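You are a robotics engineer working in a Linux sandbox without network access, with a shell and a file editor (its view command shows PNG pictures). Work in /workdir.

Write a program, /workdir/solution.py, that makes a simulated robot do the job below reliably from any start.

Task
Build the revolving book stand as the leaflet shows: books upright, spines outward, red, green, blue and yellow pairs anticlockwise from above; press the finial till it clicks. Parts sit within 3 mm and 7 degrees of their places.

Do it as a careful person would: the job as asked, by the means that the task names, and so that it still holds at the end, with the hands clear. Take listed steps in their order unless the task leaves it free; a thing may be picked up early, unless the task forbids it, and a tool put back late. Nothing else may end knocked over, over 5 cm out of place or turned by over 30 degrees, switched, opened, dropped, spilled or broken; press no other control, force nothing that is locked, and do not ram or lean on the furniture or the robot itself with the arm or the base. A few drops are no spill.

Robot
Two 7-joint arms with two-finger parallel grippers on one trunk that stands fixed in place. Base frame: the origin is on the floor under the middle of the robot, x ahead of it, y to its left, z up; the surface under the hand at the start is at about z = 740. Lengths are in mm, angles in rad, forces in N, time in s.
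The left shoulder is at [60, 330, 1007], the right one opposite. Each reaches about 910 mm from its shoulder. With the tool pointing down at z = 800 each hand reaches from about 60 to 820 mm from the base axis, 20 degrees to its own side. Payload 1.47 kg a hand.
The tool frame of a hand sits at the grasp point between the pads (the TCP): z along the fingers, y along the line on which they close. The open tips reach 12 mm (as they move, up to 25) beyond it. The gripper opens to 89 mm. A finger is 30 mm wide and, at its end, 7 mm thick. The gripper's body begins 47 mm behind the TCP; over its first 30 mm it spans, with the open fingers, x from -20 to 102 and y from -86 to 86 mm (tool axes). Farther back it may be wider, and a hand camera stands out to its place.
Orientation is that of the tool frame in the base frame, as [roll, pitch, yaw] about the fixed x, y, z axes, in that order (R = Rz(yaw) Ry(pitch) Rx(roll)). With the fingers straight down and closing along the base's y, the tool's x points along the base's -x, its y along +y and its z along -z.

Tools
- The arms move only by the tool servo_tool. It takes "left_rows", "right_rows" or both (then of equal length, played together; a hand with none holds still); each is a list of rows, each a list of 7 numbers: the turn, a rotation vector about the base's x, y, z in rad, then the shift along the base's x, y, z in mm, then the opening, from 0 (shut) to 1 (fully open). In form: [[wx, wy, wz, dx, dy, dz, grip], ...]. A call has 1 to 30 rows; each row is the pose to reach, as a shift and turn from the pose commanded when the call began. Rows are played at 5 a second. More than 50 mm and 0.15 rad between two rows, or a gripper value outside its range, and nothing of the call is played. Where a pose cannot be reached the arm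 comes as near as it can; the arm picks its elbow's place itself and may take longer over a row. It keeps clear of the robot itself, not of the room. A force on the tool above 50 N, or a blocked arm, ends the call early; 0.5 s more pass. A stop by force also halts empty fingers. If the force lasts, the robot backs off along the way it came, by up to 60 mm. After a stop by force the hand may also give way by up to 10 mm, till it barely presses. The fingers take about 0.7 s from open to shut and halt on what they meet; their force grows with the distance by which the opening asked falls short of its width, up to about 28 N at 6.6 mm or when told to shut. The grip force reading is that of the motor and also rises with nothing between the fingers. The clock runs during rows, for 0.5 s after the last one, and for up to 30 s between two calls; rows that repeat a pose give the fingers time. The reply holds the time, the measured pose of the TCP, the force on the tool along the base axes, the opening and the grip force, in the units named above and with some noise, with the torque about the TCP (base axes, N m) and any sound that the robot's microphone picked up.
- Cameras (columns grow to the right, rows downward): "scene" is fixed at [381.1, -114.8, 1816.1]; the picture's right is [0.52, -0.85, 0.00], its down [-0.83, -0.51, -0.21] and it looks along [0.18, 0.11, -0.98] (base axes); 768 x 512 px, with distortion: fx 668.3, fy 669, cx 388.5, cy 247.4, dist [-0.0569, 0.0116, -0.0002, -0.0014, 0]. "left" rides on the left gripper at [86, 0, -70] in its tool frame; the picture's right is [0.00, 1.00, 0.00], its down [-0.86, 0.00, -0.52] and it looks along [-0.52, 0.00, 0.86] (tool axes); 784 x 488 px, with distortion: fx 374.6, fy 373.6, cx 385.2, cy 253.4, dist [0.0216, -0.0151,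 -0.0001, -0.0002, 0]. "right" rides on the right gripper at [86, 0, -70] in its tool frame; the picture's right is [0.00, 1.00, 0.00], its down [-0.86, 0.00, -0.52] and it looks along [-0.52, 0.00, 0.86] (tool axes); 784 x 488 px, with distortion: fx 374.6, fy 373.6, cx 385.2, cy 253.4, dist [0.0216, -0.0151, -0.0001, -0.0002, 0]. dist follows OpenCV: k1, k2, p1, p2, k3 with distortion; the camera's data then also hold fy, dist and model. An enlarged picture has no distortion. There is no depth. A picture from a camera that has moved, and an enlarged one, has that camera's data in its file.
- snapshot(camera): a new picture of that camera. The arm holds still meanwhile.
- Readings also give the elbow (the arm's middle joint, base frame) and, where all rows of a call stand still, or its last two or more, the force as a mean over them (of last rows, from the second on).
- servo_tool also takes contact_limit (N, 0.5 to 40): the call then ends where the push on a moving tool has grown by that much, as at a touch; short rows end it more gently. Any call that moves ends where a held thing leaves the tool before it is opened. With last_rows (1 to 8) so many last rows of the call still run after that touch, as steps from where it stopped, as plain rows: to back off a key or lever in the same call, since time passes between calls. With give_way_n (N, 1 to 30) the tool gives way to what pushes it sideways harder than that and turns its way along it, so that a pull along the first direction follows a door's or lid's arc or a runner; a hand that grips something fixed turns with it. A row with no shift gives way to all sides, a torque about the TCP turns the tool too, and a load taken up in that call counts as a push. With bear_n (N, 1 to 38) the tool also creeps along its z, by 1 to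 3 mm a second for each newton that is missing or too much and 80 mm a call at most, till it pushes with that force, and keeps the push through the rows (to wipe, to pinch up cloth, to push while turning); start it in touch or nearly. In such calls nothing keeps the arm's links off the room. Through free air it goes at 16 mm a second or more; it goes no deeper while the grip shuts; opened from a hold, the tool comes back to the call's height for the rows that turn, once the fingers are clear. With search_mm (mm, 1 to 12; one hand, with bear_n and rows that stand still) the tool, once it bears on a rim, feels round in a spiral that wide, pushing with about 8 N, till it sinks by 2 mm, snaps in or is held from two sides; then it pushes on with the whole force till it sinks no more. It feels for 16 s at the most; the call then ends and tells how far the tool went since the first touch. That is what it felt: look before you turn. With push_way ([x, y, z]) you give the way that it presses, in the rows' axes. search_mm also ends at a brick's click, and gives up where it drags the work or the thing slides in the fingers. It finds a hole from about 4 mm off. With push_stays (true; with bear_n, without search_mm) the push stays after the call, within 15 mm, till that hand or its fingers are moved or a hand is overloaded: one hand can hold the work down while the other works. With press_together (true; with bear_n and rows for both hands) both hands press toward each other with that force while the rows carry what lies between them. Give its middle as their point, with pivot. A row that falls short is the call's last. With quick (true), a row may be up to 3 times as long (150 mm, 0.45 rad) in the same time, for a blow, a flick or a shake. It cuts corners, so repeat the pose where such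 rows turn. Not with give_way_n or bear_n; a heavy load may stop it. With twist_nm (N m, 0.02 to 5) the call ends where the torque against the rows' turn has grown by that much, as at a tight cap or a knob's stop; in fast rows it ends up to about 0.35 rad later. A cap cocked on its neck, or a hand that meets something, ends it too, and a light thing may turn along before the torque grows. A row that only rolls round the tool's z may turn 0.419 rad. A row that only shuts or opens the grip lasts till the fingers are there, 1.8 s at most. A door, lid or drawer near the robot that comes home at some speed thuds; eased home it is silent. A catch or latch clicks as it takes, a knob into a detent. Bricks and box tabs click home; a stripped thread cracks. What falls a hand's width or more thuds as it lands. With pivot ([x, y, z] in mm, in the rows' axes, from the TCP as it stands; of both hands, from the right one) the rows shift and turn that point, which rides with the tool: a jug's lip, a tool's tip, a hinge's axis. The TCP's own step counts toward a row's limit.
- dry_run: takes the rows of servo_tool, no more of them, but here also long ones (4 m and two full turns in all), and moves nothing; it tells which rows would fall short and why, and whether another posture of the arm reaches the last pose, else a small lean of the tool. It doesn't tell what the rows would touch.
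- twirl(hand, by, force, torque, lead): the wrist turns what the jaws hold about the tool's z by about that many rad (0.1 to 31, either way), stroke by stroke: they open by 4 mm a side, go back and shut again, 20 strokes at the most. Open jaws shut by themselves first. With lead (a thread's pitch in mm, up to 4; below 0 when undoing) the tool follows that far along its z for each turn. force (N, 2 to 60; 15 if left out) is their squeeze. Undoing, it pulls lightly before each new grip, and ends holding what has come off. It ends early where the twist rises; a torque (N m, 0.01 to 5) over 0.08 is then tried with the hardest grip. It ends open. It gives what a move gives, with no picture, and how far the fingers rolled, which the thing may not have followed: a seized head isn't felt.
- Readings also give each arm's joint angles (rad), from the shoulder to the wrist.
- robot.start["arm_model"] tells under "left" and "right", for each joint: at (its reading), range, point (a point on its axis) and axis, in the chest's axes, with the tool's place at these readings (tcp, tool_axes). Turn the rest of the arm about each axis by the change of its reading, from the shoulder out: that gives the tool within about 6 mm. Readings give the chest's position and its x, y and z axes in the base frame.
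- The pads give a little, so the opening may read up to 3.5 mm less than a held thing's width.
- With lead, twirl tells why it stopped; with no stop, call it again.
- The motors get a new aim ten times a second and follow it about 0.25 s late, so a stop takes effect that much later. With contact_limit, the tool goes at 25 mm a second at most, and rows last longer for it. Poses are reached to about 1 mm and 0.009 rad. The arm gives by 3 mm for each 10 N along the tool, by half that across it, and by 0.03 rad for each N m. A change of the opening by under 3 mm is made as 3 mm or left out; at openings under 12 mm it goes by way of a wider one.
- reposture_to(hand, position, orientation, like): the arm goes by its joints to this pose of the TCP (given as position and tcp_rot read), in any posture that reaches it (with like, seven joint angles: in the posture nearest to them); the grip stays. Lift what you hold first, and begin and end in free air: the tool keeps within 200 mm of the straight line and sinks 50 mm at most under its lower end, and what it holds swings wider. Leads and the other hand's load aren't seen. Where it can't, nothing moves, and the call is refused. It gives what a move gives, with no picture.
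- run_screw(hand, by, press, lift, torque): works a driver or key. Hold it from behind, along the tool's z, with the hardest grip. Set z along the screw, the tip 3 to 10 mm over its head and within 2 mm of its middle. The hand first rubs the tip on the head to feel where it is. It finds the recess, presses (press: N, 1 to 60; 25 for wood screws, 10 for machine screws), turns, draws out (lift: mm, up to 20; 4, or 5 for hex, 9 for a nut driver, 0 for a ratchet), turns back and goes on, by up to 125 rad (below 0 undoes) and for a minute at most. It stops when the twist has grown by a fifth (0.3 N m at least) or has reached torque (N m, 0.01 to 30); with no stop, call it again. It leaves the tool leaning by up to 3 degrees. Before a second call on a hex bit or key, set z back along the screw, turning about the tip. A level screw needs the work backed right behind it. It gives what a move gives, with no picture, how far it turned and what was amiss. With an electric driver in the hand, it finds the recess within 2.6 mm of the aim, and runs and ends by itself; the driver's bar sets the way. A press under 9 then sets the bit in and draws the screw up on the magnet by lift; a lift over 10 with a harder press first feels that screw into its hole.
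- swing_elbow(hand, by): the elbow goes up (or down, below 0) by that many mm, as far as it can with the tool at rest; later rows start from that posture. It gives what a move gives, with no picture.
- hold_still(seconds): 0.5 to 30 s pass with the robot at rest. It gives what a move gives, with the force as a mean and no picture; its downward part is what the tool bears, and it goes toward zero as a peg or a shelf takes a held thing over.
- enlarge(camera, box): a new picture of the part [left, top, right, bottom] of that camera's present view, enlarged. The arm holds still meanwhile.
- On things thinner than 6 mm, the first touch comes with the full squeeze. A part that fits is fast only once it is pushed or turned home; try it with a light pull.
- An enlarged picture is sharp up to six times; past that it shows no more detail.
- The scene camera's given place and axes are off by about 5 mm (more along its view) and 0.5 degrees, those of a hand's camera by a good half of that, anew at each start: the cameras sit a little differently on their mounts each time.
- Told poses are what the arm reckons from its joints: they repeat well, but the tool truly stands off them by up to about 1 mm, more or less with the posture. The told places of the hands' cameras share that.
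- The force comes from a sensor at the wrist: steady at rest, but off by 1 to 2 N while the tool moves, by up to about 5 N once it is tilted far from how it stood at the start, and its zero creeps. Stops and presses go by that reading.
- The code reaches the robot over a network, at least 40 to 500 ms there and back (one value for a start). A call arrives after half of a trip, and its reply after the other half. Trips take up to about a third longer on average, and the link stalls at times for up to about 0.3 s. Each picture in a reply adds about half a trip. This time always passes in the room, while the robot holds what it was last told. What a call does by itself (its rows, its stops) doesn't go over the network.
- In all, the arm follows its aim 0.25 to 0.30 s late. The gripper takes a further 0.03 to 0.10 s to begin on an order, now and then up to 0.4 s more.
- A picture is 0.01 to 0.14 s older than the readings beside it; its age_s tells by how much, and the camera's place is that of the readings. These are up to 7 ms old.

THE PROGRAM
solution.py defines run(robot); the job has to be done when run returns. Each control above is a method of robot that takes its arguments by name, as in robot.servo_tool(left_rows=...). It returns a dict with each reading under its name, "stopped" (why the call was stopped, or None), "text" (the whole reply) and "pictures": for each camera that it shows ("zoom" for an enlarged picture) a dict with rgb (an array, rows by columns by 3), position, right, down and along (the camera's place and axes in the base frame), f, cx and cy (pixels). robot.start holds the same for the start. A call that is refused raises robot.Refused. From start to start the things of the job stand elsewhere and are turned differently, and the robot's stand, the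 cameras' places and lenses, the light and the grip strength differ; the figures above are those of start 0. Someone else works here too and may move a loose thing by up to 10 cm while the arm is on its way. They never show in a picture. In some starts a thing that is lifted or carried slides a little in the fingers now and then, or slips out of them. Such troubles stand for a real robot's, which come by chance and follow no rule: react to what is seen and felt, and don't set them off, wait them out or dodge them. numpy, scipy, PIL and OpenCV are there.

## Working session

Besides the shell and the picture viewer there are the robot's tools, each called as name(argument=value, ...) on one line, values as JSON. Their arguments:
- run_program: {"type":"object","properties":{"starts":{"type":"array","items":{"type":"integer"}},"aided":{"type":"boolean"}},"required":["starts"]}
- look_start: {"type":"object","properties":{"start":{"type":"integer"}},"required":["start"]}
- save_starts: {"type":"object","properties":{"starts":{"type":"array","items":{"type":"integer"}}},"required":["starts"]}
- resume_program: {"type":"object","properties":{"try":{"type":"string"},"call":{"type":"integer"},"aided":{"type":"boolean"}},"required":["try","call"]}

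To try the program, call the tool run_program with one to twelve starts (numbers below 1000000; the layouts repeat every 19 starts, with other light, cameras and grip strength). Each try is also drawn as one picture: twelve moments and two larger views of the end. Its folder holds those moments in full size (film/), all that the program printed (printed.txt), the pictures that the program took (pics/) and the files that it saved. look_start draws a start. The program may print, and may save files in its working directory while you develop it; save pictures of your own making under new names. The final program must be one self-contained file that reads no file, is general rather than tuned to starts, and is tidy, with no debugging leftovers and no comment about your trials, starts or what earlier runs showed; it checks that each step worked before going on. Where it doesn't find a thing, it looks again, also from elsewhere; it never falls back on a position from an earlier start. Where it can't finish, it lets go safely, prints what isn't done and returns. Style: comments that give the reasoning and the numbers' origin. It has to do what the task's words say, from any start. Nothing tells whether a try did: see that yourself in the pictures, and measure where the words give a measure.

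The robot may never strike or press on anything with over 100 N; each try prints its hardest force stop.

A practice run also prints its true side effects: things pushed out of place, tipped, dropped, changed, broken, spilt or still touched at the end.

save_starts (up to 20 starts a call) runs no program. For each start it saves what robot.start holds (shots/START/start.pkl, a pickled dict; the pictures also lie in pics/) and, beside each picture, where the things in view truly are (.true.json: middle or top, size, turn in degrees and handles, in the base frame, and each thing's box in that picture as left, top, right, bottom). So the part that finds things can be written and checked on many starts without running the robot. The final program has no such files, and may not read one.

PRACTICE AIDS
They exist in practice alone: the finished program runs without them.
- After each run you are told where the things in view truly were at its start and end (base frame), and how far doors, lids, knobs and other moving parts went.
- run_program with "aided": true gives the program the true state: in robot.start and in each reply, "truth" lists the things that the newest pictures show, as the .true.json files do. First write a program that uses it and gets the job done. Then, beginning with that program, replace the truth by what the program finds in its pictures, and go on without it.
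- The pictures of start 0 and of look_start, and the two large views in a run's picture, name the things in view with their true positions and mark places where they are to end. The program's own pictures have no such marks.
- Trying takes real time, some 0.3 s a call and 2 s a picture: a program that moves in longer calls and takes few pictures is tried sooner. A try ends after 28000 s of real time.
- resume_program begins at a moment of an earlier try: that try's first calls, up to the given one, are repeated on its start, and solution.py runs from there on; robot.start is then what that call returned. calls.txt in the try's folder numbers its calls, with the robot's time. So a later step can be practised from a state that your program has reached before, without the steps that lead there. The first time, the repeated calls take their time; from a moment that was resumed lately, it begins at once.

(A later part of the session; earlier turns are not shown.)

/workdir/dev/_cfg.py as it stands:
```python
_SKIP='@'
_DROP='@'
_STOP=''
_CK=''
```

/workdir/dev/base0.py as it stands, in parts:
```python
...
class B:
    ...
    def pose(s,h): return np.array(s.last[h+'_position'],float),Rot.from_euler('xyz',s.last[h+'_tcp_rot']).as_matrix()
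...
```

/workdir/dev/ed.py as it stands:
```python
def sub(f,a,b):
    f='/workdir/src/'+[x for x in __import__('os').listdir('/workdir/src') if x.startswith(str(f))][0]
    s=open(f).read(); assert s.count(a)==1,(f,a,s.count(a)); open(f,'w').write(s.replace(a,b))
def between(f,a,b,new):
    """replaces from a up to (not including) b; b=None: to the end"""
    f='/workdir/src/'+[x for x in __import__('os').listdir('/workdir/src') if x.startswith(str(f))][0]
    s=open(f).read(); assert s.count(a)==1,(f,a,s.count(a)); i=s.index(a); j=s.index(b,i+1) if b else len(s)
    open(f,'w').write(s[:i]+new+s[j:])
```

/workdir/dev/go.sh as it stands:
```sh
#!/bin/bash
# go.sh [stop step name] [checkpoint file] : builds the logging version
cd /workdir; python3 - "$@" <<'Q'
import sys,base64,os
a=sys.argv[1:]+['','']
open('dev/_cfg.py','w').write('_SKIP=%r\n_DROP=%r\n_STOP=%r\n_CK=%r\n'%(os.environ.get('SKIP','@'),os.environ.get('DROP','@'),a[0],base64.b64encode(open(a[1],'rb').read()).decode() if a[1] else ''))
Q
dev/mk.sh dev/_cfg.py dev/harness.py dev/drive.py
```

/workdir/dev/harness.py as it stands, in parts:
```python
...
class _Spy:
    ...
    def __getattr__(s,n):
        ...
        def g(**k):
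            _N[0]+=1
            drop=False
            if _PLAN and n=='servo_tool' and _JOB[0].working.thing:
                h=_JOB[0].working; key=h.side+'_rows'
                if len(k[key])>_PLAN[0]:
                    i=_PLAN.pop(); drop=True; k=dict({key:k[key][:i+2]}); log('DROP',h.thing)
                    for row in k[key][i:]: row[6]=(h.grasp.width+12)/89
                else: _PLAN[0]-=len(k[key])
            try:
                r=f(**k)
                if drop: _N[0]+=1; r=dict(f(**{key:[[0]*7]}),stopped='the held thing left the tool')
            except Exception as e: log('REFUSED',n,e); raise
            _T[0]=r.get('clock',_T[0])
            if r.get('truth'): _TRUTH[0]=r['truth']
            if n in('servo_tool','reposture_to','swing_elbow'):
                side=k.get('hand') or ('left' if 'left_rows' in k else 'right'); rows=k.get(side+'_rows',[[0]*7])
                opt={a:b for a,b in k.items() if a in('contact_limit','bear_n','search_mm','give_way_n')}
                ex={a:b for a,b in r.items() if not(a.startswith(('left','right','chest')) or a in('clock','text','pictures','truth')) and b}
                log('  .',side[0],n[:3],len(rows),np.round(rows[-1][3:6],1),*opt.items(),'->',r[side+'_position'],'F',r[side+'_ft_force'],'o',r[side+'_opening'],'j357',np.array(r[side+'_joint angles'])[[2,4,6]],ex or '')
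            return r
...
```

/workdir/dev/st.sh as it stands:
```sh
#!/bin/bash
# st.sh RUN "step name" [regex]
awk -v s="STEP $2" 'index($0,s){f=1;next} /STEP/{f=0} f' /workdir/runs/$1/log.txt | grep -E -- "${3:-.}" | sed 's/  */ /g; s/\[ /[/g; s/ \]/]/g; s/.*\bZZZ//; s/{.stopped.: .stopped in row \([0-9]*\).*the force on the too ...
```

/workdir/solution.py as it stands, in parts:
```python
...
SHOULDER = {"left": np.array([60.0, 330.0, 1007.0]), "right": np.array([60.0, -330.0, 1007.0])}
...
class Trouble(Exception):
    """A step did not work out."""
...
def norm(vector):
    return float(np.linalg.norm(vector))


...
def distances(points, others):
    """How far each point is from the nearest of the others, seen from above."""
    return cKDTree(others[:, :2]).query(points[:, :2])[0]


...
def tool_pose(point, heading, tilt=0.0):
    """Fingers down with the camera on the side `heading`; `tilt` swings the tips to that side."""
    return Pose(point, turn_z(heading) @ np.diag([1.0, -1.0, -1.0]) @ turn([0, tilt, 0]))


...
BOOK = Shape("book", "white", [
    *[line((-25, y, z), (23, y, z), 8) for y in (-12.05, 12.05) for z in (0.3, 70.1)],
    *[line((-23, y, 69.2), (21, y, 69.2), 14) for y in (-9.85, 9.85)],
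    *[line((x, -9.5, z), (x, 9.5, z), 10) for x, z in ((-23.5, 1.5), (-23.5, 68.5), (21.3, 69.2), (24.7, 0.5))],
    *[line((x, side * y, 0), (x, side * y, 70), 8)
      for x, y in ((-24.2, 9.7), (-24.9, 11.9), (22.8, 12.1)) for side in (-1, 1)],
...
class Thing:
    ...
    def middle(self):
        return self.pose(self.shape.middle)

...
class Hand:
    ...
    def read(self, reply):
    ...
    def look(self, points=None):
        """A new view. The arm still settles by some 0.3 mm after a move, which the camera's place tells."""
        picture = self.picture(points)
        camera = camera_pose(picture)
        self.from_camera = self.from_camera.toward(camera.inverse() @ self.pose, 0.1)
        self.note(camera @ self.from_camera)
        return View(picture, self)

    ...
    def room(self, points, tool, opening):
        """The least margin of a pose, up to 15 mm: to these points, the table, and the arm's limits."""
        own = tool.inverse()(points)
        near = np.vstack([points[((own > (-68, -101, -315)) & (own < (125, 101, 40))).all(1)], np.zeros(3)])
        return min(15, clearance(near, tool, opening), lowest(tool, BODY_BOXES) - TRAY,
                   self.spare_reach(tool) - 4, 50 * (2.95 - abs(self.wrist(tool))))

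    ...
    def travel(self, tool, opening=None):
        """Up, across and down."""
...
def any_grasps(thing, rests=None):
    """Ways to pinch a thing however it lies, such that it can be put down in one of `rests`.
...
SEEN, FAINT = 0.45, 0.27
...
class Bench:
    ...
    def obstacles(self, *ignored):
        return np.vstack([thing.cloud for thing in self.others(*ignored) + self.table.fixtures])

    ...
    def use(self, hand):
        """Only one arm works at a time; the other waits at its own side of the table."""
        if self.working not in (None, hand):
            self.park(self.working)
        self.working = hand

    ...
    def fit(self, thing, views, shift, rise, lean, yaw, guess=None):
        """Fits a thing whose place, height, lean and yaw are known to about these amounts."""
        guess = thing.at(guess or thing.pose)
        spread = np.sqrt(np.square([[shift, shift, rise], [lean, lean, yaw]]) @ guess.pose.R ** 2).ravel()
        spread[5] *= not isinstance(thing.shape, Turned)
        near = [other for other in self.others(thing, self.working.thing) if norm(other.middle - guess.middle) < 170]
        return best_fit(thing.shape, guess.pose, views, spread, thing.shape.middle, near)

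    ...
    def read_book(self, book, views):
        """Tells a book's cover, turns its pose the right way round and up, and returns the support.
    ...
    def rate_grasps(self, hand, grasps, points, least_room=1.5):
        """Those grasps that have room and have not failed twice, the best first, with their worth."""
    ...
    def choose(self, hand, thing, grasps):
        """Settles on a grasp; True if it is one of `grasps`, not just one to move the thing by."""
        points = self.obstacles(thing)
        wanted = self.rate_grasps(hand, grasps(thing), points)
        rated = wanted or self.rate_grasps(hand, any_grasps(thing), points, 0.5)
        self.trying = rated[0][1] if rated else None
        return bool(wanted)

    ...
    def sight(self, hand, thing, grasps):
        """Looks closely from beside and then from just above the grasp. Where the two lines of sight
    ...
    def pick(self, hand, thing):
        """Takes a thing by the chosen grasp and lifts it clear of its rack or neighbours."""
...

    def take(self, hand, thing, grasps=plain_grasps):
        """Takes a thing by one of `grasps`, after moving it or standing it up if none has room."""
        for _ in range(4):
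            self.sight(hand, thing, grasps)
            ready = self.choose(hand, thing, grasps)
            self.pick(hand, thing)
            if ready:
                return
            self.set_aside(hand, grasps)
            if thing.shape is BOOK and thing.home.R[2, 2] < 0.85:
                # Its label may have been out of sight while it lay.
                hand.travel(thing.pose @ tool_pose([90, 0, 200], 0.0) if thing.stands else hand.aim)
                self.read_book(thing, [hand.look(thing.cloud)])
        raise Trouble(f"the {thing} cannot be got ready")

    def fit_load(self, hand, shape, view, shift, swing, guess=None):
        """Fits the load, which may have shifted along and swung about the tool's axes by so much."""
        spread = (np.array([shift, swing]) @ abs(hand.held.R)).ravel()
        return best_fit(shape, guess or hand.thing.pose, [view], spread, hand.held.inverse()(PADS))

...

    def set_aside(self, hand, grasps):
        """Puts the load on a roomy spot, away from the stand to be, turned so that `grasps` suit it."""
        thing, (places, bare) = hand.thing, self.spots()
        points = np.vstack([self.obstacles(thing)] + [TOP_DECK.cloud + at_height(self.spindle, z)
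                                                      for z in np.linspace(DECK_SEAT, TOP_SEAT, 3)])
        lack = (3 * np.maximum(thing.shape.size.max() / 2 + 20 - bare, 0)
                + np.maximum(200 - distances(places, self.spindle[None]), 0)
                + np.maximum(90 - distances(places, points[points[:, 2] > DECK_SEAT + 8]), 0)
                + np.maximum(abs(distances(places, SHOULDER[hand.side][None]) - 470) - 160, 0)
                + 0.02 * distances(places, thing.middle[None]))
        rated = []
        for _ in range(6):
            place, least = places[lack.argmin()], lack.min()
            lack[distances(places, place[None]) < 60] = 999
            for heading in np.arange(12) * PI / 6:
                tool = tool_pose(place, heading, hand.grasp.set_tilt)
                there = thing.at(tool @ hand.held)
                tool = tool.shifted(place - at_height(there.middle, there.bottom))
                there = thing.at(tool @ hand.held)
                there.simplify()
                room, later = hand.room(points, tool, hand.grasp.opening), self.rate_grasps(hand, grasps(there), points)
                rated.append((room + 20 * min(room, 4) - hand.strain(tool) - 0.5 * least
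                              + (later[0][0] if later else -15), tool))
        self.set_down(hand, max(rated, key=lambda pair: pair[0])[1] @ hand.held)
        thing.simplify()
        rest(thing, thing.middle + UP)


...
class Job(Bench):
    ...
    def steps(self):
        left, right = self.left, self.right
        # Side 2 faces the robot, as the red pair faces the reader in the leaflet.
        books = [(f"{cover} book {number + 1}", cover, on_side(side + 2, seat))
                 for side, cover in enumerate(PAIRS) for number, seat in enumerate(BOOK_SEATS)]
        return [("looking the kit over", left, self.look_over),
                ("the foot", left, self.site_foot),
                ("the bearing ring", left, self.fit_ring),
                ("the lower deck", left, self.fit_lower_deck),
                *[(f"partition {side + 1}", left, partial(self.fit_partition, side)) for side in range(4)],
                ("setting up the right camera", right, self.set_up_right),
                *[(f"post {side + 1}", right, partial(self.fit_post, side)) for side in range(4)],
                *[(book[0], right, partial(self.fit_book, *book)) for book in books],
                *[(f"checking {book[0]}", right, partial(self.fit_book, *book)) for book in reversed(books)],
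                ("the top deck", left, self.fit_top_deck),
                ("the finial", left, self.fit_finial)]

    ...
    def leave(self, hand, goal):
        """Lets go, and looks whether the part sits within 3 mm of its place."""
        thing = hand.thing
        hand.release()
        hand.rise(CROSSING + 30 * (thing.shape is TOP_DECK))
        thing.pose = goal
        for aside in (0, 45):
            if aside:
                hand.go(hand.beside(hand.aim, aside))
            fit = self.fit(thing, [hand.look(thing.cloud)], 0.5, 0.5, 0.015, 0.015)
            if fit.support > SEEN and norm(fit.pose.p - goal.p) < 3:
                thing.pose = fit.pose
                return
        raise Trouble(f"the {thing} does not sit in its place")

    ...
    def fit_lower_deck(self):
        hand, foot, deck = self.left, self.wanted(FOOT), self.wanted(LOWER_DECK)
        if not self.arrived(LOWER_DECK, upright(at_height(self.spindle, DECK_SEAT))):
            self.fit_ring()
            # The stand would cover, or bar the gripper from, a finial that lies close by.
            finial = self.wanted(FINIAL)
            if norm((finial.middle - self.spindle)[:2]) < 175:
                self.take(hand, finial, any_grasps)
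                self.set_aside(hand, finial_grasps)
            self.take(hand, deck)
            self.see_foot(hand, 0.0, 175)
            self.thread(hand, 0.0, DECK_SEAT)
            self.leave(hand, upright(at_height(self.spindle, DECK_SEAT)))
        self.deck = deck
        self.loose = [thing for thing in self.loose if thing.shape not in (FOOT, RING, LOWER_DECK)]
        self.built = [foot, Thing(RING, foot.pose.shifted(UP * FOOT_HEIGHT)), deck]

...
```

```bash
cd /workdir/dev && export OMP_NUM_THREADS=1 OPENBLAS_NUM_THREADS=1 && ps aux --sort=-%cpu | head -5 | cut -c1-150; pkill -f t_stock.py; python3 -m cProfile -s cumtime t_stock.py 022_start73 | head -32 | cut -c1-140
```

```text
USER       PID %CPU %MEM    VSZ   RSS TTY      STAT START   TIME COMMAND
root      6763  0.6  0.0      0     0 ?        I    06:33   1:11 [kdamond.0]
root         1  0.5  0.3  66400 14108 ?        S<Ll Jan02   3:16 /process_api --firecracker-init --addr 0.0.0.0:2024 --max-ws-buffer-size 32768 --bloc
022_start73 missing []  | yellow book d114 True 81s 0.6s
         8636911 function calls (8619829 primitive calls) in 82.973 seconds

   Ordered by: cumulative time

   ncalls  tottime  percall  cumtime  percall filename:lineno(function)
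    411/1    0.010    0.000   82.975   82.975 {built-in method builtins.exec}
        1    0.014    0.014   82.975   82.975 t_stock.py:1(<module>)
        2    0.003    0.002   81.014   40.507 sol.py:1440(review)
        2    0.000    0.000   69.780   34.890 sol.py:1418(restock)
        2    0.005    0.002   69.780   34.890 sol.py:1371(take_stock)
       75    0.005    0.000   44.638    0.595 sol.py:1330(fit)
       75    0.010    0.000   44.613    0.595 sol.py:568(best_fit)
      288    6.863    0.024   44.602    0.155 sol.py:539(__init__)
    10368    1.630    0.000   36.172    0.003 sol.py:497(__init__)
1851/1462    0.004    0.000   35.289    0.024 {built-in method builtins.max}
       38    0.001    0.000   34.669    0.912 sol.py:1338(recognise)
       97    0.000    0.000   34.656    0.357 sol.py:1347(<genexpr>)
       20    1.541    0.077   30.750    1.538 sol.py:637(match)
      658   28.605    0.043   28.605    0.043 {filter2D}
        2    0.001    0.000   17.135    8.568 sol.py:691(find_deck)
     8321    3.923    0.000   12.190    0.001 sol.py:473(edges_across)
        2    0.007    0.003   11.231    5.616 sol.py:859(__init__)
        8    0.001    0.000   11.122    1.390 sol.py:1353(read_book)
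        1    0.000    0.000   10.552   10.552 sol.py:700(find_lower_deck)
    11128    0.550    0.000    9.442    0.001 sol.py:422(sees)
    41552    4.425    0.000    7.525    0.000 sol.py:168(behind_boxes)
        1    0.000    0.000    6.584    6.584 sol.py:704(find_top_deck)
   484931    5.417    0.000    5.417    0.000 {method 'reduce' of 'numpy.ufunc' objects}
    24971    4.641    0.000    4.641    0.000 {remap}
     5112    2.164    0.000    4.393    0.001 sol.py:214(outline)
    95820    1.361    0.000    3.805    0.000 sol.py:418(project)
```

```bash
cd /workdir/dev && export OMP_NUM_THREADS=1 OPENBLAS_NUM_THREADS=1 && python3 - <<'E'
from ed import *
between(30,"    def take(self","    def fit_load(",'''    def take(self, user, thing, grasps=plain_grasps):
        """Takes a thing by one of `grasps`, after moving it or standing it up if none has room."""
        for _ in range(5):
            hand = self.fetcher(user, thing)
            self.use(hand)
            self.sight(hand, thing, grasps)
            ready = self.choose(hand, thing, grasps)
            self.pick(hand, thing)
            if ready and hand is user:
                return
            self.set_aside(hand, user, grasps)
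            if thing.shape is BOOK and thing.home.R[2, 2] < 0.85:
                # Its label may have been out of sight while it lay.
                hand.travel(thing.pose @ tool_pose([90, 0, 200], 0.0) if thing.stands else hand.aim)
                self.read_book(thing, [hand.look(thing.cloud)])
        raise Trouble(f"the {thing} cannot be got ready")

    def fetcher(self, user, thing):
        """The other arm brings over what lies at the end of this one's reach, if only it can."""
        nearer = self.left if thing.middle[1] > 0 else self.right
        if nearer is not user and norm((thing.middle - SHOULDER[user.side])[:2]) > 600:
            for hand in (user, nearer):
                if self.rate_grasps(hand, any_grasps(thing), self.obstacles(thing)):
                    return hand
        return user

''')
sub(30,'''    def set_aside(self, hand, grasps):
        """Puts the load on a roomy spot, away from the stand to be, turned so that `grasps` suit it."""''','''    def set_aside(self, hand, user, grasps):
        """Puts the load on a roomy spot, away from the stand to be, turned so that the arm `user`
        can take it by one of `grasps`."""''')
sub(30,'''                + np.maximum(abs(distances(places, SHOULDER[hand.side][None]) - 470) - 160, 0)
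''','''                + np.maximum(abs(distances(places, SHOULDER[user.side][None]) - 470) - 160, 0)
                + np.maximum(distances(places, SHOULDER[hand.side][None]) - 680, 0)
''')
sub(30,"self.rate_grasps(hand, grasps(there), points)","self.rate_grasps(user, grasps(there), points)")
sub(40,"self.set_aside(hand, finial_grasps)","self.set_aside(hand, hand, finial_grasps)")
sub(40,'''                ("setting up the right camera", right, self.set_up_right),
''','')
sub(40,'''                ("the lower deck", left, self.fit_lower_deck),
''','''                ("the lower deck", left, self.fit_lower_deck),
                ("setting up the right camera", right, self.set_up_right),
''')
sub(40,'''        for aside in (0, 45):
            if aside:''','''        for aside, least in ((0, SEEN), (45, FAINT)):
            if aside:''')
sub(40,"if fit.support > SEEN and norm(fit.pose.p - goal.p) < 3:","if fit.support > least and norm(fit.pose.p - goal.p) < 3:")
s=open('harness.py').read()
i=s.index("            drop=False"); j=s.index("            try:\n                r=f(**k)")
s=s[:i]+s[j:]
s=s.replace("                if drop: _N[0]+=1; r=dict(f(**{key:[[0]*7]}),stopped='the held thing left the tool')\n","")
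open('harness.py','w').write(s)
s=open('drive.py').read()
s='\n'.join(l for l in s.split('\n') if '_PLAN' not in l and '_RNG' not in l)
open('drive.py','w').write(s)
E
sed -i "s/_DROP=%r\\\\n//; s/os.environ.get('DROP','@'),//" go.sh; ./go.sh; cat _cfg.py; grep -c -i drop ../solution.py;  W=180 ./st.sh 022_start70 "the finial" 'PRINT|PICK|LOWER' | cut -c1-180; W=180 ./st.sh 022_start64 "the foot" 'PRINT|PICK|LOWER|fit#.*foot' | head -4; rm -rf ../runs/00[2-5]_* ../runs/00[7-9]_*/pics ../runs/01*/pics; df -h /workdir | tail -1
```

```text
_SKIP='@'
_STOP=''
_CK=''
0
871 1382 PICK finial [663.09 78.17 760.97] yaw -59.11 lean [30.6 -58.28] up [-0.99 0. -0.13] bottom 748.00 grasp [669.33 67.74 780.49] yaw 120.89 lean [0. 0.] w 22.00 room 15.00 co
879 1394 PRINT the finial,attempt 1: the finial slipped out of the fingers
894 1438 PICK finial [470.12 -58.76 770.8] yaw -77.73 lean [3.6 -16.77] up [-0.3 0. -0.96] bottom 740.00
894 1438 PRINT the finial,attempt 2: there is no room for the fingers round the finial
909 1476 PICK finial [641.22 77.03 760.93] yaw -27.80 lean [61.29 -27.55] up [-0.99 0. -0.13] bottom 748.00 grasp [641.35 76.96 780.46] yaw 152.20 lean [0. 0.] w 22.00 room 15.00 c
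924 1504 LOWER finial None [672.86 368.09 750.82] 751.00
932 1515 PICK finial [674.78 371.75 752.61] yaw -2.05 lean [83.05 -2.04] up [-0.99 0. -0.12] bottom 740.00 grasp [690.01 371.2 770.79] yaw 177.95 lean [-15.22 0.54] w 22.00 room 15
951 1548 LOWER finial None [477.54 -112.26 888.98] 889.00
52 132 fit#70 foot [15] s=0.86 [494.08 -127.52 739.97] yaw 0.00 lean [-0.18 0.] step [-0.71 -0.5 -0.27] [0.09 0.05 0.]
55 135 fit#71 foot [16] s=0.08 [497.27 -129.22 742.69] yaw 0.00 lean [-0.18 -0.01] step [3.19 -1.71 2.7] [0.01 -0. -0.]
55 135 PRINT the foot,attempt 1: the foot is not where it was seen
64 150 fit#72 foot [17,18,19,20] s=0.77 [447.5 -99.85 739.89] yaw -0.00 lean [-0.05 0.03] step [-0.58 0.19 -0.11] [-0.03 -0.05 -0.]
/dev/vda        252G   11G   72G  13% /
```

run_program(starts=[75,76,77,78,79,80,81,82,83,84,85,86])

```text
start 75: the program ran to its end; ended at 2100 s after 937 calls; force stops 0; side effects: none; picture: runs/023_start75/film.png
truly, at the start (base frame, mm): weighted foot middle [515.0, -93.0, 818.0], turned 106.0 degrees; bearing ring middle [526.0, 115.0, 752.0], turned 73.0 degrees; lower deck middle [568.0, 243.0, 795.0], turned -90.0 degrees; top deck middle [402.0, 243.0, 759.0], turned -90.0 degrees; partition middle [355.0, 95.0, 792.0], turned -90.0 degrees; turned post middle [380.0, -241.0, 799.0], turned -90.0 degrees; miniature book middle [543.0, -308.0, 783.0], turned -11.0 degrees; miniature book middle [558.0, -372.0, 783.0], turned -1.0 degrees; partition middle [397.0, 95.0, 792.0], turned -90.0 degrees; turned post middle [380.0, -297.0, 799.0], turned -90.0 degrees; miniature book middle [463.0, -238.0, 783.0], turned -94.0 degrees; miniature book middle [540.0, -481.0, 775.0], turned -94.0 degrees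; partition middle [439.0, 95.0, 792.0], turned -90.0 degrees; turned post middle [380.0, -353.0, 799.0], turned -90.0 degrees; miniature book middle [466.0, -481.0, 775.0], turned 119.0 degrees; miniature book middle [555.0, -238.0, 783.0], turned -92.0 degrees
truly, at the end (base frame, mm): weighted foot middle [509.0, -82.0, 818.0], turned 106.0 degrees; lower deck middle [509.0, -81.0, 814.0], turned -88.0 degrees; top deck middle [402.0, 243.0, 759.0], turned -90.0 degrees; partition middle [465.0, -69.0, 815.0], turned 2.0 degrees; turned post middle [573.0, -14.0, 822.0], turned -89.0 degrees; miniature book middle [465.0, -123.0, 816.0], turned -89.0 degrees; miniature book middle [465.0, -90.0, 816.0], turned -89.0 degrees; partition middle [519.0, -37.0, 816.0], turned 92.0 degrees; turned post middle [576.0, -144.0, 821.0], turned 23.0 degrees; miniature book middle [520.0, -126.0, 816.0], turned 1.0 degrees; miniature book middle [537.0, -394.0, 760.0], turned 39.0 degrees; partition middle [553.0, -95.0, 816.0], turned 2.0 degrees; turned post middle [446.0, -148.0, 821.0], turned 105.0 degrees; miniature book middle [466.0, -481.0, 775.0], turned 119.0 degrees; miniature book middle [555.0, -238.0, 783.0], turned -92.0 degrees; partition middle [497.0, -125.0, 815.0], turned -88.0 degrees
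the lower deck, attempt 1: the lower deck slipped out of the fingers
green book 1, attempt 1: the green book slipped out of the fingers
green book 2, attempt 1: the book is not where it was seen
green book 2, attempt 2: the right arm fell short of its aim
green book 2, attempt 3: the book is not where it was seen
green book 2, attempt 4: no green book is in sight
green book 2, attempt 5: no green book is in sight
green book 2, attempt 6: the book is not where it was seen
green book 2, attempt 7: no green book is in sight
green book 2, attempt 8: the book is not where it was seen
green book 2, attempt 9: no green book is in sight
green book 2, attempt 10: no green book is in sight
green book 2, attempt 11: no green book is in sight
green book 2, attempt 12: the book is not where it was seen
Not done: green book 2, blue book 1, blue book 2, yellow book 1, yello

start 76: the program ran to its end; ended at 1767 s after 961 calls; force stops 0; side effects: none; picture: runs/023_start76/film.png
truly, at the start (base frame, mm): weighted foot middle [565.0, -20.0, 818.0], turned 164.0 degrees; bearing ring middle [703.0, 57.0, 744.0], turned -129.0 degrees; lower deck middle [668.0, 306.0, 795.0], turned -93.0 degrees; top deck middle [502.0, 314.0, 759.0], turned -93.0 degrees; partition middle [448.0, 168.0, 792.0], turned -93.0 degrees; turned post middle [480.0, -191.0, 799.0], turned -90.0 degrees; miniature book middle [655.0, -246.0, 783.0], turned -87.0 degrees; miniature book middle [753.0, -347.0, 775.0], turned -32.0 degrees; partition middle [490.0, 166.0, 792.0], turned -93.0 degrees; turned post middle [480.0, -247.0, 799.0], turned -90.0 degrees; miniature book middle [537.0, -184.0, 783.0], turned 145.0 degrees; miniature book middle [574.0, -415.0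, 775.0], turned 85.0 degrees; partition middle [532.0, 164.0, 792.0], turned -93.0 degrees; turned post middle [480.0, -303.0, 799.0], turned -90.0 degrees; miniature book middle [537.0, -303.0, 783.0], turned 77.0 degrees; miniature book middle [655.0, -188.0, 783.0], turned -92.0 degrees
truly, at the end (base frame, mm): weighted foot middle [578.0, -72.0, 818.0], turned 167.0 degrees; lower deck middle [578.0, -71.0, 813.0], turned 128.0 degrees; top deck middle [502.0, 314.0, 759.0], turned -93.0 degrees; partition middle [561.0, -28.0, 815.0], turned 128.0 degrees; turned post middle [480.0, -191.0, 799.0], turned -90.0 degrees; miniature book middle [655.0, -246.0, 783.0], turned -87.0 degrees; miniature book middle [753.0, -347.0, 775.0], turned -32.0 degrees; partition middle [594.0, -113.0, 815.0], turned -52.0 degrees; turned post middle [480.0, -247.0, 799.0], turned -90.0 degrees; miniature book middle [509.0, -188.0, 783.0], turned -176.0 degrees; miniature book middle [574.0, -415.0, 775.0], turned 85.0 degrees; partition middle [620.0, -56.0, 816.0], turned -142.0 degrees; turned post middle [480.0, -303.0, 799.0], turned -90.0 degrees; miniature book middle [537.0, -303.0, 783.0], turned 77.0 degrees; miniature book middle [655.0, -188.0, 783.0], turned -92.0 degrees; partition middle [544.0, 424.0, 775.0], turned 89.0 degrees
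the foot, attempt 1: the foot slipped out of the fingers
the bearing ring, attempt 1: the foot is not where it was
partition 1, attempt 1: the left arm met something
partition 1, attempt 2: the partition is not where it was seen
partition 1, attempt 3: the left arm met something
partition 1, attempt 4: the partition is not where it was seen
partition 4, attempt 1: the fingers missed the partition
partition 4, attempt 2: the left arm was stopped: stopped in row 2 (left hand): the force on the tool changed by as much as was asked; the commanded pose now lies on the row's line, as far along as the tool got
partition 4, attempt 3: the partition is not where it was seen
partition 4, attempt 4: the left arm fell short of its aim
partition 4, attempt 5: the left arm met something
partition 4, attempt 6: the partition is not where it was seen
partition 4, attempt 7: the partition is not where it was seen
partition 4, attempt 8: the partition is not where it was seen
partition 4, attempt 9: the left arm met something
partition 4, attempt 10: the partition is not where it was seen
partition 4, attempt 11: the left arm met something
partition 4, attempt 12: the left arm met something
Not done: partition 4, post 1, post 2, post 3, post 4, red book 1, red

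start 77: the program ran to its end; ended at 1339 s after 804 calls; force stops 0; side effects: none; picture: runs/023_start77/film.png
truly, at the start (base frame, mm): weighted foot middle [374.0, -179.0, 818.0], turned 20.0 degrees; bearing ring middle [479.0, 15.0, 752.0], turned -72.0 degrees; lower deck middle [513.0, 170.0, 795.0], turned -86.0 degrees; top deck middle [347.0, 158.0, 759.0], turned -86.0 degrees; partition middle [311.0, 7.0, 792.0], turned -86.0 degrees; turned post middle [322.0, -337.0, 799.0], turned -89.0 degrees; miniature book middle [498.0, -389.0, 783.0], turned -86.0 degrees; miniature book middle [604.0, -557.0, 775.0], turned -155.0 degrees; partition middle [353.0, 10.0, 792.0], turned -86.0 degrees; turned post middle [323.0, -393.0, 799.0], turned -89.0 degrees; miniature book middle [370.0, -334.0, 783.0], turned 35.0 degrees; miniature book middle [285.0, -589.0, 775.0], turned -111.0 degrees; partition middle [395.0, 13.0, 792.0], turned -86.0 degrees; turned post middle [324.0, -449.0, 799.0], turned -89.0 degrees; miniature book middle [477.0, -490.0, 783.0], turned 45.0 degrees; miniature book middle [497.0, -331.0, 783.0], turned -91.0 degrees
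truly, at the end (base frame, mm): lower deck middle [459.0, -158.0, 813.0], turned -88.0 degrees; top deck middle [460.0, -159.0, 873.0], turned -88.0 degrees; partition middle [416.0, -146.0, 815.0], turned 2.0 degrees; turned post middle [393.0, -96.0, 821.0], turned 25.0 degrees; miniature book middle [416.0, -199.0, 816.0], turned -88.0 degrees; miniature book middle [415.0, -167.0, 816.0], turned -88.0 degrees; turned post middle [522.0, -91.0, 821.0], turned -64.0 degrees; turned post middle [397.0, -225.0, 821.0], turned 138.0 degrees; miniature book middle [450.0, -114.0, 816.0], turned -178.0 degrees; miniature book middle [419.0, -115.0, 816.0], turned -178.0 degrees; finial middle [459.0, -159.0, 900.0], turned 93.0 degrees; book board middle [419.0, -419.0, 749.0], turned -89.0 degrees; polishing cloth middle [554.0, -734.0, 767.0], its own corners [[539.0, -719.0, 741.0], [576.0, -827.0, 748.0], [578.0, -675.0, 792.0], [576.0, -616.0, 741.0]], 19% lying open
the foot, attempt 1: the foot is not where it was seen

start 78: the program ran to its end; ended at 1133 s after 772 calls; force stops 0; side effects: none; picture: runs/023_start78/film.png
truly, at the start (base frame, mm): weighted foot middle [488.0, -44.0, 818.0], turned 7.0 degrees; bearing ring middle [524.0, 178.0, 752.0], turned 60.0 degrees; lower deck middle [518.0, 293.0, 795.0], turned -90.0 degrees; top deck middle [352.0, 293.0, 759.0], turned -90.0 degrees; partition middle [305.0, 145.0, 792.0], turned -90.0 degrees; turned post middle [349.0, -175.0, 799.0], turned -102.0 degrees; miniature book middle [509.0, -265.0, 783.0], turned -99.0 degrees; miniature book middle [377.0, -434.0, 775.0], turned 89.0 degrees; partition middle [347.0, 145.0, 792.0], turned -90.0 degrees; turned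 post middle [338.0, -230.0, 799.0], turned -102.0 degrees; miniature book middle [431.0, -189.0, 783.0], turned -106.0 degrees; miniature book middle [485.0, -379.0, 783.0], turned -98.0 degrees; partition middle [389.0, 145.0, 792.0], turned -90.0 degrees; turned post middle [326.0, -285.0, 799.0], turned -102.0 degrees; miniature book middle [377.0, -311.0, 783.0], turned -44.0 degrees; miniature book middle [521.0, -209.0, 783.0], turned -104.0 degrees
truly, at the end (base frame, mm): weighted foot middle [488.0, -44.0, 818.0], turned 7.0 degrees; bearing ring middle [488.0, -44.0, 762.0], turned 55.0 degrees; lower deck middle [488.0, -44.0, 813.0], turned -88.0 degrees; top deck middle [488.0, -44.0, 873.0], turned -88.0 degrees; partition middle [476.0, -88.0, 815.0], turned -88.0 degrees; turned post middle [555.0, -107.0, 821.0], turned -21.0 degrees; miniature book middle [443.0, -54.0, 816.0], turned -88.0 degrees; miniature book middle [444.0, -85.0, 816.0], turned -88.0 degrees; partition middle [444.0, -32.0, 815.0], turned 2.0 degrees; turned post middle [425.0, -112.0, 821.0], turned 146.0 degrees; miniature book middle [529.0, -88.0, 816.0], turned 2.0 degrees; miniature book middle [497.0, -89.0, 816.0], turned 2.0 degrees; partition middle [500.0, 0.0, 815.0], turned 92.0 degrees; miniature book middle [532.0, -3.0, 816.0], turned 92.0 degrees; miniature book middle [533.0, -35.0, 816.0], turned 92.0 degrees; partition middle [532.0, -56.0, 815.0], turned 2.0 degrees

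start 79: the program ran to its end; ended at 1697 s after 858 calls; force stops 0; side effects: none; picture: runs/023_start79/film.png
truly, at the start (base frame, mm): weighted foot middle [517.0, -57.0, 818.0], turned -95.0 degrees; bearing ring middle [605.0, 69.0, 752.0], turned 31.0 degrees; lower deck middle [621.0, 208.0, 795.0], turned -90.0 degrees; top deck middle [452.0, 243.0, 759.0], turned -90.0 degrees; partition middle [405.0, 95.0, 792.0], turned -90.0 degrees; turned post middle [430.0, -241.0, 799.0], turned -90.0 degrees; miniature book middle [574.0, -300.0, 783.0], turned 53.0 degrees; miniature book middle [484.0, -350.0, 783.0], turned -105.0 degrees; partition middle [447.0, 95.0, 792.0], turned -90.0 degrees; turned post middle [430.0, -297.0, 799.0], turned -90.0 degrees; miniature book middle [513.0, -238.0, 783.0], turned -94.0 degrees; miniature book middle [605.0, -412.0, 783.0], turned -86.0 degrees; partition middle [489.0, 95.0, 792.0], turned -90.0 degrees; turned post middle [430.0, -353.0, 799.0], turned -90.0 degrees; miniature book middle [398.0, -480.0, 775.0], turned -14.0 degrees; miniature book middle [605.0, -238.0, 783.0], turned -92.0 degrees
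truly, at the end (base frame, mm): lower deck middle [515.0, -69.0, 813.0], turned -90.0 degrees; top deck middle [515.0, -70.0, 873.0], turned -90.0 degrees; turned post middle [580.0, -5.0, 821.0], turned -68.0 degrees; miniature book middle [470.0, -76.0, 816.0], turned -90.0 degrees; miniature book middle [470.0, -109.0, 816.0], turned -91.0 degrees; partition middle [559.0, -83.0, 815.0], turned -1.0 degrees; turned post middle [450.0, -4.0, 821.0], turned 22.0 degrees; miniature book middle [555.0, -115.0, 816.0], turned -1.0 degrees; miniature book middle [523.0, -114.0, 816.0], turned -1.0 degrees; partition middle [472.0, -55.0, 815.0], turned -1.0 degrees; turned post middle [449.0, -134.0, 821.0], turned 156.0 degrees; miniature book middle [560.0, -62.0, 816.0], turned 90.0 degrees; miniature book middle [560.0, -30.0, 816.0], turned 90.0 degrees; turned post middle [579.0, -135.0, 821.0], turned 22.0 degrees; finial middle [515.0, -70.0, 900.0], turned 91.0 degrees

start 80: the program ran to its end; ended at 1305 s after 860 calls; force stops 0; side effects: none; picture: runs/023_start80/film.png
truly, at the start (base frame, mm): weighted foot middle [490.0, -143.0, 818.0], turned -19.0 degrees; bearing ring middle [468.0, 72.0, 752.0], turned -146.0 degrees; lower deck middle [515.0, 195.0, 795.0], turned -92.0 degrees; top deck middle [349.0, 200.0, 759.0], turned -92.0 degrees; partition middle [298.0, 54.0, 792.0], turned -92.0 degrees; turned post middle [330.0, -291.0, 799.0], turned -90.0 degrees; miniature book middle [505.0, -346.0, 783.0], turned -87.0 degrees; miniature book middle [584.0, -463.0, 775.0], turned 162.0 degrees; partition middle [340.0, 53.0, 792.0], turned -92.0 degrees; turned post middle [330.0, -347.0, 799.0], turned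 -90.0 degrees; miniature book middle [413.0, -288.0, 783.0], turned -94.0 degrees; miniature book middle [352.0, -539.0, 775.0], turned -153.0 degrees; partition middle [382.0, 51.0, 792.0], turned -92.0 degrees; turned post middle [330.0, -403.0, 799.0], turned -90.0 degrees; miniature book middle [413.0, -462.0, 783.0], turned -88.0 degrees; miniature book middle [505.0, -288.0, 783.0], turned -92.0 degrees
truly, at the end (base frame, mm): weighted foot middle [465.0, -125.0, 818.0], turned -21.0 degrees; lower deck middle [465.0, -125.0, 813.0], turned -90.0 degrees; top deck middle [466.0, -125.0, 873.0], turned -90.0 degrees; turned post middle [400.0, -189.0, 821.0], turned 111.0 degrees; miniature book middle [421.0, -132.0, 816.0], turned -90.0 degrees; miniature book middle [421.0, -164.0, 816.0], turned -91.0 degrees; turned post middle [401.0, -59.0, 821.0], turned 23.0 degrees; miniature book middle [473.0, -170.0, 816.0], turned -1.0 degrees; partition middle [421.0, -111.0, 815.0], turned -1.0 degrees; miniature book middle [512.0, -85.0, 816.0], turned 89.0 degrees; miniature book middle [511.0, -117.0, 816.0], turned 89.0 degrees; finial middle [465.0, -125.0, 900.0], turned -117.0 degrees; book board middle [425.0, -375.0, 749.0], turned -90.0 degrees; polishing cloth middle [554.0, -684.0, 767.0], its own corners [[539.0, -669.0, 741.0], [576.0, -777.0, 748.0], [578.0, -625.0, 792.0], [576.0, -566.0, 741.0]], 19% lying open

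start 81: the program ran to its end; ended at 1700 s after 886 calls; force stops 0; side effects: none; picture: runs/023_start81/film.png
truly, at the start (base frame, mm): weighted foot middle [555.0, -121.0, 818.0], turned -94.0 degrees; bearing ring middle [578.0, 79.0, 752.0], turned -179.0 degrees; lower deck middle [568.0, 193.0, 795.0], turned -90.0 degrees; top deck middle [402.0, 193.0, 759.0], turned -90.0 degrees; partition middle [355.0, 45.0, 792.0], turned -90.0 degrees; turned post middle [380.0, -291.0, 799.0], turned -90.0 degrees; miniature book middle [555.0, -346.0, 783.0], turned -87.0 degrees; miniature book middle [437.0, -528.0, 775.0], turned -6.0 degrees; partition middle [397.0, 45.0, 792.0], turned -90.0 degrees; turned post middle [380.0, -347.0, 799.0], turned -90.0 degrees; miniature book middle [438.0, -284.0, 783.0], turned 106.0 degrees; miniature book middle [510.0, -531.0, 775.0], turned -97.0 degrees; partition middle [439.0, 45.0, 792.0], turned -90.0 degrees; turned post middle [380.0, -403.0, 799.0], turned -90.0 degrees; miniature book middle [418.0, -401.0, 783.0], turned 171.0 degrees; miniature book middle [555.0, -288.0, 783.0], turned -92.0 degrees
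truly, at the end (base frame, mm): weighted foot middle [472.0, -118.0, 818.0], turned -96.0 degrees; bearing ring middle [472.0, -118.0, 762.0], turned -167.0 degrees; lower deck middle [472.0, -117.0, 813.0], turned -87.0 degrees; top deck middle [473.0, -118.0, 873.0], turned -87.0 degrees; partition middle [429.0, -106.0, 815.0], turned 3.0 degrees; turned post middle [410.0, -185.0, 821.0], turned 137.0 degrees; miniature book middle [428.0, -127.0, 816.0], turned -88.0 degrees; miniature book middle [430.0, -159.0, 816.0], turned -88.0 degrees; partition middle [461.0, -161.0, 815.0], turned -87.0 degrees; turned post middle [405.0, -55.0, 821.0], turned 25.0 degrees; miniature book middle [515.0, -160.0, 816.0], turned 2.0 degrees; miniature book middle [482.0, -161.0, 816.0], turned 2.0 degrees; partition middle [517.0, -129.0, 815.0], turned 3.0 degrees; miniature book middle [517.0, -107.0, 816.0], turned 92.0 degrees; partition middle [484.0, -74.0, 815.0], turned 93.0 degrees; turned post middle [540.0, -179.0, 821.0], turned 47.0 degrees
the lower deck, attempt 1: the finial is not where it was seen
the lower deck, attempt 2: the finial slipped out of the fingers
yellow book 2, attempt 1: no yellow book is in sight

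start 82: the program ran to its end; ended at 1738 s after 887 calls; force stops 0; side effects: none; picture: runs/023_start82/film.png
truly, at the start (base frame, mm): weighted foot middle [548.0, 8.0, 818.0], turned 163.0 degrees; bearing ring middle [581.0, 205.0, 752.0], turned -94.0 degrees; lower deck middle [615.0, 351.0, 795.0], turned -94.0 degrees; top deck middle [449.0, 363.0, 759.0], turned -94.0 degrees; partition middle [392.0, 219.0, 792.0], turned -94.0 degrees; turned post middle [430.0, -141.0, 799.0], turned -90.0 degrees; miniature book middle [605.0, -196.0, 783.0], turned -87.0 degrees; miniature book middle [588.0, -246.0, 783.0], turned -65.0 degrees; partition middle [434.0, 216.0, 792.0], turned -94.0 degrees; turned post middle [430.0, -197.0, 799.0], turned -90.0 degrees; miniature book middle [513.0, -138.0, 783.0], turned -94.0 degrees; miniature book middle [390.0, -388.0, 775.0], turned 78.0 degrees; partition middle [476.0, 213.0, 792.0], turned -94.0 degrees; turned post middle [430.0, -253.0, 799.0], turned -90.0 degrees; miniature book middle [590.0, -381.0, 775.0], turned -94.0 degrees; miniature book middle [605.0, -138.0, 783.0], turned -92.0 degrees
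truly, at the end (base frame, mm): weighted foot middle [454.0, 8.0, 818.0], turned 171.0 degrees; bearing ring middle [455.0, 8.0, 762.0], turned -86.0 degrees; lower deck middle [454.0, 8.0, 813.0], turned -88.0 degrees; top deck middle [455.0, 8.0, 873.0], turned -88.0 degrees; partition middle [443.0, -36.0, 815.0], turned -88.0 degrees; turned post middle [522.0, -54.0, 821.0], turned -21.0 degrees; miniature book middle [412.0, -33.0, 816.0], turned -88.0 degrees; miniature book middle [410.0, -1.0, 816.0], turned -88.0 degrees; partition middle [410.0, 20.0, 815.0], turned 2.0 degrees; turned post middle [392.0, -59.0, 821.0], turned 114.0 degrees; miniature book middle [496.0, -35.0, 816.0], turned 2.0 degrees; partition middle [499.0, -4.0, 815.0], turned 2.0 degrees; miniature book middle [499.0, 19.0, 816.0], turned 92.0 degrees; partition middle [466.0, 52.0, 815.0], turned -88.0 degrees; turned post middle [387.0, 71.0, 821.0], turned 25.0 degrees; miniature book middle [445.0, 52.0, 816.0], turned -178.0 degrees
the bearing ring, attempt 1: the foot is not where it was

start 83: the program ran to its end; ended at 1249 s after 834 calls; force stops 0; side effects: none; picture: runs/023_start83/film.png
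truly, at the start (base frame, mm): weighted foot middle [494.0, -128.0, 818.0], turned -74.0 degrees; bearing ring middle [477.0, 42.0, 752.0], turned -96.0 degrees; lower deck middle [516.0, 187.0, 795.0], turned -96.0 degrees; top deck middle [351.0, 205.0, 759.0], turned -96.0 degrees; partition middle [288.0, 62.0, 792.0], turned -96.0 degrees; turned post middle [330.0, -291.0, 799.0], turned -90.0 degrees; miniature book middle [505.0, -346.0, 783.0], turned -87.0 degrees; miniature book middle [587.0, -417.0, 775.0], turned -2.0 degrees; partition middle [330.0, 58.0, 792.0], turned -96.0 degrees; turned post middle [330.0, -347.0, 799.0], turned -90.0 degrees; miniature book middle [413.0, -288.0, 783.0], turned -94.0 degrees; miniature book middle [605.0, -503.0, 775.0], turned 60.0 degrees; partition middle [372.0, 53.0, 792.0], turned -96.0 degrees; turned post middle [330.0, -403.0, 799.0], turned -90.0 degrees; miniature book middle [376.0, -539.0, 775.0], turned 56.0 degrees; miniature book middle [505.0, -288.0, 783.0], turned -92.0 degrees
truly, at the end (base frame, mm): weighted foot middle [478.0, -111.0, 818.0], turned -76.0 degrees; lower deck middle [478.0, -111.0, 813.0], turned -87.0 degrees; top deck middle [479.0, -112.0, 873.0], turned -87.0 degrees; turned post middle [547.0, -173.0, 821.0], turned 25.0 degrees; miniature book middle [434.0, -121.0, 816.0], turned -87.0 degrees; miniature book middle [436.0, -153.0, 816.0], turned -87.0 degrees; miniature book middle [521.0, -154.0, 816.0], turned 3.0 degrees; miniature book middle [489.0, -155.0, 816.0], turned 3.0 degrees; partition middle [435.0, -103.0, 816.0], turned 3.0 degrees; turned post middle [410.0, -50.0, 821.0], turned 48.0 degrees; miniature book middle [524.0, -101.0, 816.0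], turned 93.0 degrees; turned post middle [417.0, -180.0, 821.0], turned 115.0 degrees; miniature book middle [437.0, -69.0, 816.0], turned -177.0 degrees; miniature book middle [468.0, -67.0, 816.0], turned -177.0 degrees; finial middle [478.0, -111.0, 900.0], turned 95.0 degrees; book board middle [425.0, -375.0, 749.0], turned -90.0 degrees
green book 1, attempt 1: the green book met something on its way down

start 84: the program ran to its end; ended at 1505 s after 963 calls; force stops 0; side effects: none; picture: runs/023_start84/film.png
truly, at the start (base frame, mm): weighted foot middle [611.0, -104.0, 818.0], turned 174.0 degrees; bearing ring middle [602.0, 68.0, 752.0], turned 19.0 degrees; lower deck middle [618.0, 243.0, 795.0], turned -90.0 degrees; top deck middle [452.0, 243.0, 759.0], turned -90.0 degrees; partition middle [405.0, 95.0, 792.0], turned -90.0 degrees; turned post middle [430.0, -241.0, 799.0], turned -90.0 degrees; miniature book middle [573.0, -315.0, 783.0], turned 23.0 degrees; miniature book middle [521.0, -394.0, 783.0], turned -57.0 degrees; partition middle [447.0, 95.0, 792.0], turned -90.0 degrees; turned post middle [430.0, -297.0, 799.0], turned -90.0 degrees; miniature book middle [513.0, -238.0, 783.0], turned -94.0 degrees; miniature book middle [698.0, -340.0, 775.0], turned 159.0 degrees; partition middle [489.0, 95.0, 792.0], turned -90.0 degrees; turned post middle [430.0, -353.0, 799.0], turned -90.0 degrees; miniature book middle [365.0, -484.0, 775.0], turned -98.0 degrees; miniature book middle [605.0, -238.0, 783.0], turned -92.0 degrees
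truly, at the end (base frame, mm): weighted foot middle [461.0, -68.0, 818.0], turned 172.0 degrees; bearing ring middle [461.0, -68.0, 762.0], turned -30.0 degrees; lower deck middle [461.0, -67.0, 813.0], turned -91.0 degrees; top deck middle [461.0, -67.0, 873.0], turned -91.0 degrees; partition middle [503.0, -81.0, 815.0], turned -1.0 degrees; turned post middle [395.0, -132.0, 821.0], turned 89.0 degrees; miniature book middle [416.0, -74.0, 816.0], turned -91.0 degrees; miniature book middle [415.0, -106.0, 816.0], turned -91.0 degrees; partition middle [475.0, -23.0, 815.0], turned 89.0 degrees; turned post middle [527.0, -3.0, 821.0], turned -91.0 degrees; miniature book middle [500.0, -113.0, 816.0], turned -1.0 degrees; miniature book middle [468.0, -112.0, 816.0], turned -1.0 degrees; partition middle [417.0, -53.0, 815.0], turned -1.0 degrees; turned post middle [397.0, -2.0, 821.0], turned 22.0 degrees; miniature book middle [506.0, -28.0, 816.0], turned 89.0 degrees; miniature book middle [506.0, -60.0, 816.0], turned 89.0 degrees
the bearing ring, attempt 1: the foot is not where it was
the bearing ring, attempt 2: the bearing ring slipped out of the fingers
red book 1, attempt 1: the red book slipped out of the fingers
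red book 1, attempt 2: the red book met something on its way down

start 85: the program ran to its end; ended at 1254 s after 803 calls; force stops 0; side effects: none; picture: runs/023_start85/film.png
truly, at the start (base frame, mm): weighted foot middle [383.0, -83.0, 818.0], turned -71.0 degrees; bearing ring middle [490.0, 105.0, 752.0], turned -156.0 degrees; lower deck middle [518.0, 243.0, 795.0], turned -90.0 degrees; top deck middle [352.0, 243.0, 759.0], turned -90.0 degrees; partition middle [305.0, 95.0, 792.0], turned -90.0 degrees; turned post middle [330.0, -241.0, 799.0], turned -90.0 degrees; miniature book middle [505.0, -296.0, 783.0], turned -87.0 degrees; miniature book middle [425.0, -413.0, 783.0], turned -72.0 degrees; partition middle [347.0, 95.0, 792.0], turned -90.0 degrees; turned post middle [330.0, -297.0, 799.0], turned -90.0 degrees; miniature book middle [430.0, -236.0, 783.0], turned 131.0 degrees; miniature book middle [505.0, -412.0, 783.0], turned -86.0 degrees; partition middle [389.0, 95.0, 792.0], turned -90.0 degrees; turned post middle [330.0, -353.0, 799.0], turned -90.0 degrees; miniature book middle [593.0, -366.0, 775.0], turned -157.0 degrees; miniature book middle [505.0, -238.0, 783.0], turned -92.0 degrees
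truly, at the end (base frame, mm): weighted foot middle [383.0, -83.0, 818.0], turned -71.0 degrees; lower deck middle [383.0, -83.0, 813.0], turned -88.0 degrees; top deck middle [383.0, -83.0, 873.0], turned -88.0 degrees; turned post middle [446.0, -16.0, 821.0], turned -88.0 degrees; turned post middle [450.0, -146.0, 821.0], turned 24.0 degrees; partition middle [392.0, -40.0, 816.0], turned 92.0 degrees; turned post middle [316.0, -20.0, 821.0], turned 47.0 degrees; miniature book middle [428.0, -74.0, 816.0], turned 91.0 degrees; miniature book middle [427.0, -42.0, 816.0], turned 91.0 degrees; partition middle [427.0, -95.0, 815.0], turned 2.0 degrees; turned post middle [320.0, -150.0, 821.0], turned 136.0 degrees; miniature book middle [342.0, -39.0, 816.0], turned -178.0 degrees; miniature book middle [374.0, -38.0, 816.0], turned -178.0 degrees; finial middle [383.0, -83.0, 900.0], turned 172.0 degrees; polishing cloth middle [554.0, -634.0, 767.0], its own corners [[539.0, -619.0, 741.0], [576.0, -727.0, 748.0], [578.0, -575.0, 792.0], [576.0, -516.0, 741.0]], 19% lying open; book board middle [425.0, -325.0, 749.0], turned -90.0 degrees
the finial, attempt 1: the finial is not where it was seen

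start 86: the program ran to its end; ended at 1194 s after 762 calls; force stops 0; side effects: none; picture: runs/023_start86/film.png
truly, at the start (base frame, mm): weighted foot middle [447.0, -92.0, 818.0], turned -87.0 degrees; bearing ring middle [297.0, 4.0, 744.0], turned 33.0 degrees; lower deck middle [518.0, 243.0, 795.0], turned -90.0 degrees; top deck middle [352.0, 243.0, 759.0], turned -90.0 degrees; partition middle [305.0, 95.0, 792.0], turned -90.0 degrees; turned post middle [330.0, -241.0, 799.0], turned -90.0 degrees; miniature book middle [505.0, -296.0, 783.0], turned -87.0 degrees; miniature book middle [278.0, -476.0, 775.0], turned 27.0 degrees; partition middle [347.0, 95.0, 792.0], turned -90.0 degrees; turned post middle [330.0, -297.0, 799.0], turned -90.0 degrees; miniature book middle [413.0, -238.0, 783.0], turned -94.0 degrees; miniature book middle [592.0, -353.0, 775.0], turned 6.0 degrees; partition middle [389.0, 95.0, 792.0], turned -90.0 degrees; turned post middle [330.0, -353.0, 799.0], turned -90.0 degrees; miniature book middle [445.0, -351.0, 783.0], turned -24.0 degrees; miniature book middle [505.0, -238.0, 783.0], turned -92.0 degrees
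truly, at the end (base frame, mm): lower deck middle [447.0, -92.0, 813.0], turned -89.0 degrees; top deck middle [448.0, -92.0, 873.0], turned -89.0 degrees; turned post middle [384.0, -157.0, 821.0], turned 68.0 degrees; miniature book middle [403.0, -132.0, 816.0], turned -90.0 degrees; miniature book middle [402.0, -100.0, 816.0], turned -89.0 degrees; partition middle [404.0, -79.0, 815.0], turned 1.0 degrees; turned post middle [381.0, -28.0, 821.0], turned 47.0 degrees; miniature book middle [407.0, -47.0, 816.0], turned -179.0 degrees; finial middle [447.0, -92.0, 900.0], turned 112.0 degrees; polishing cloth middle [554.0, -634.0, 767.0], its own corners [[539.0, -619.0, 741.0], [576.0, -727.0, 748.0], [578.0, -575.0, 792.0], [576.0, -516.0, 741.0]], 19% lying open; book board middle [425.0, -325.0, 749.0], turned -90.0 degrees
```

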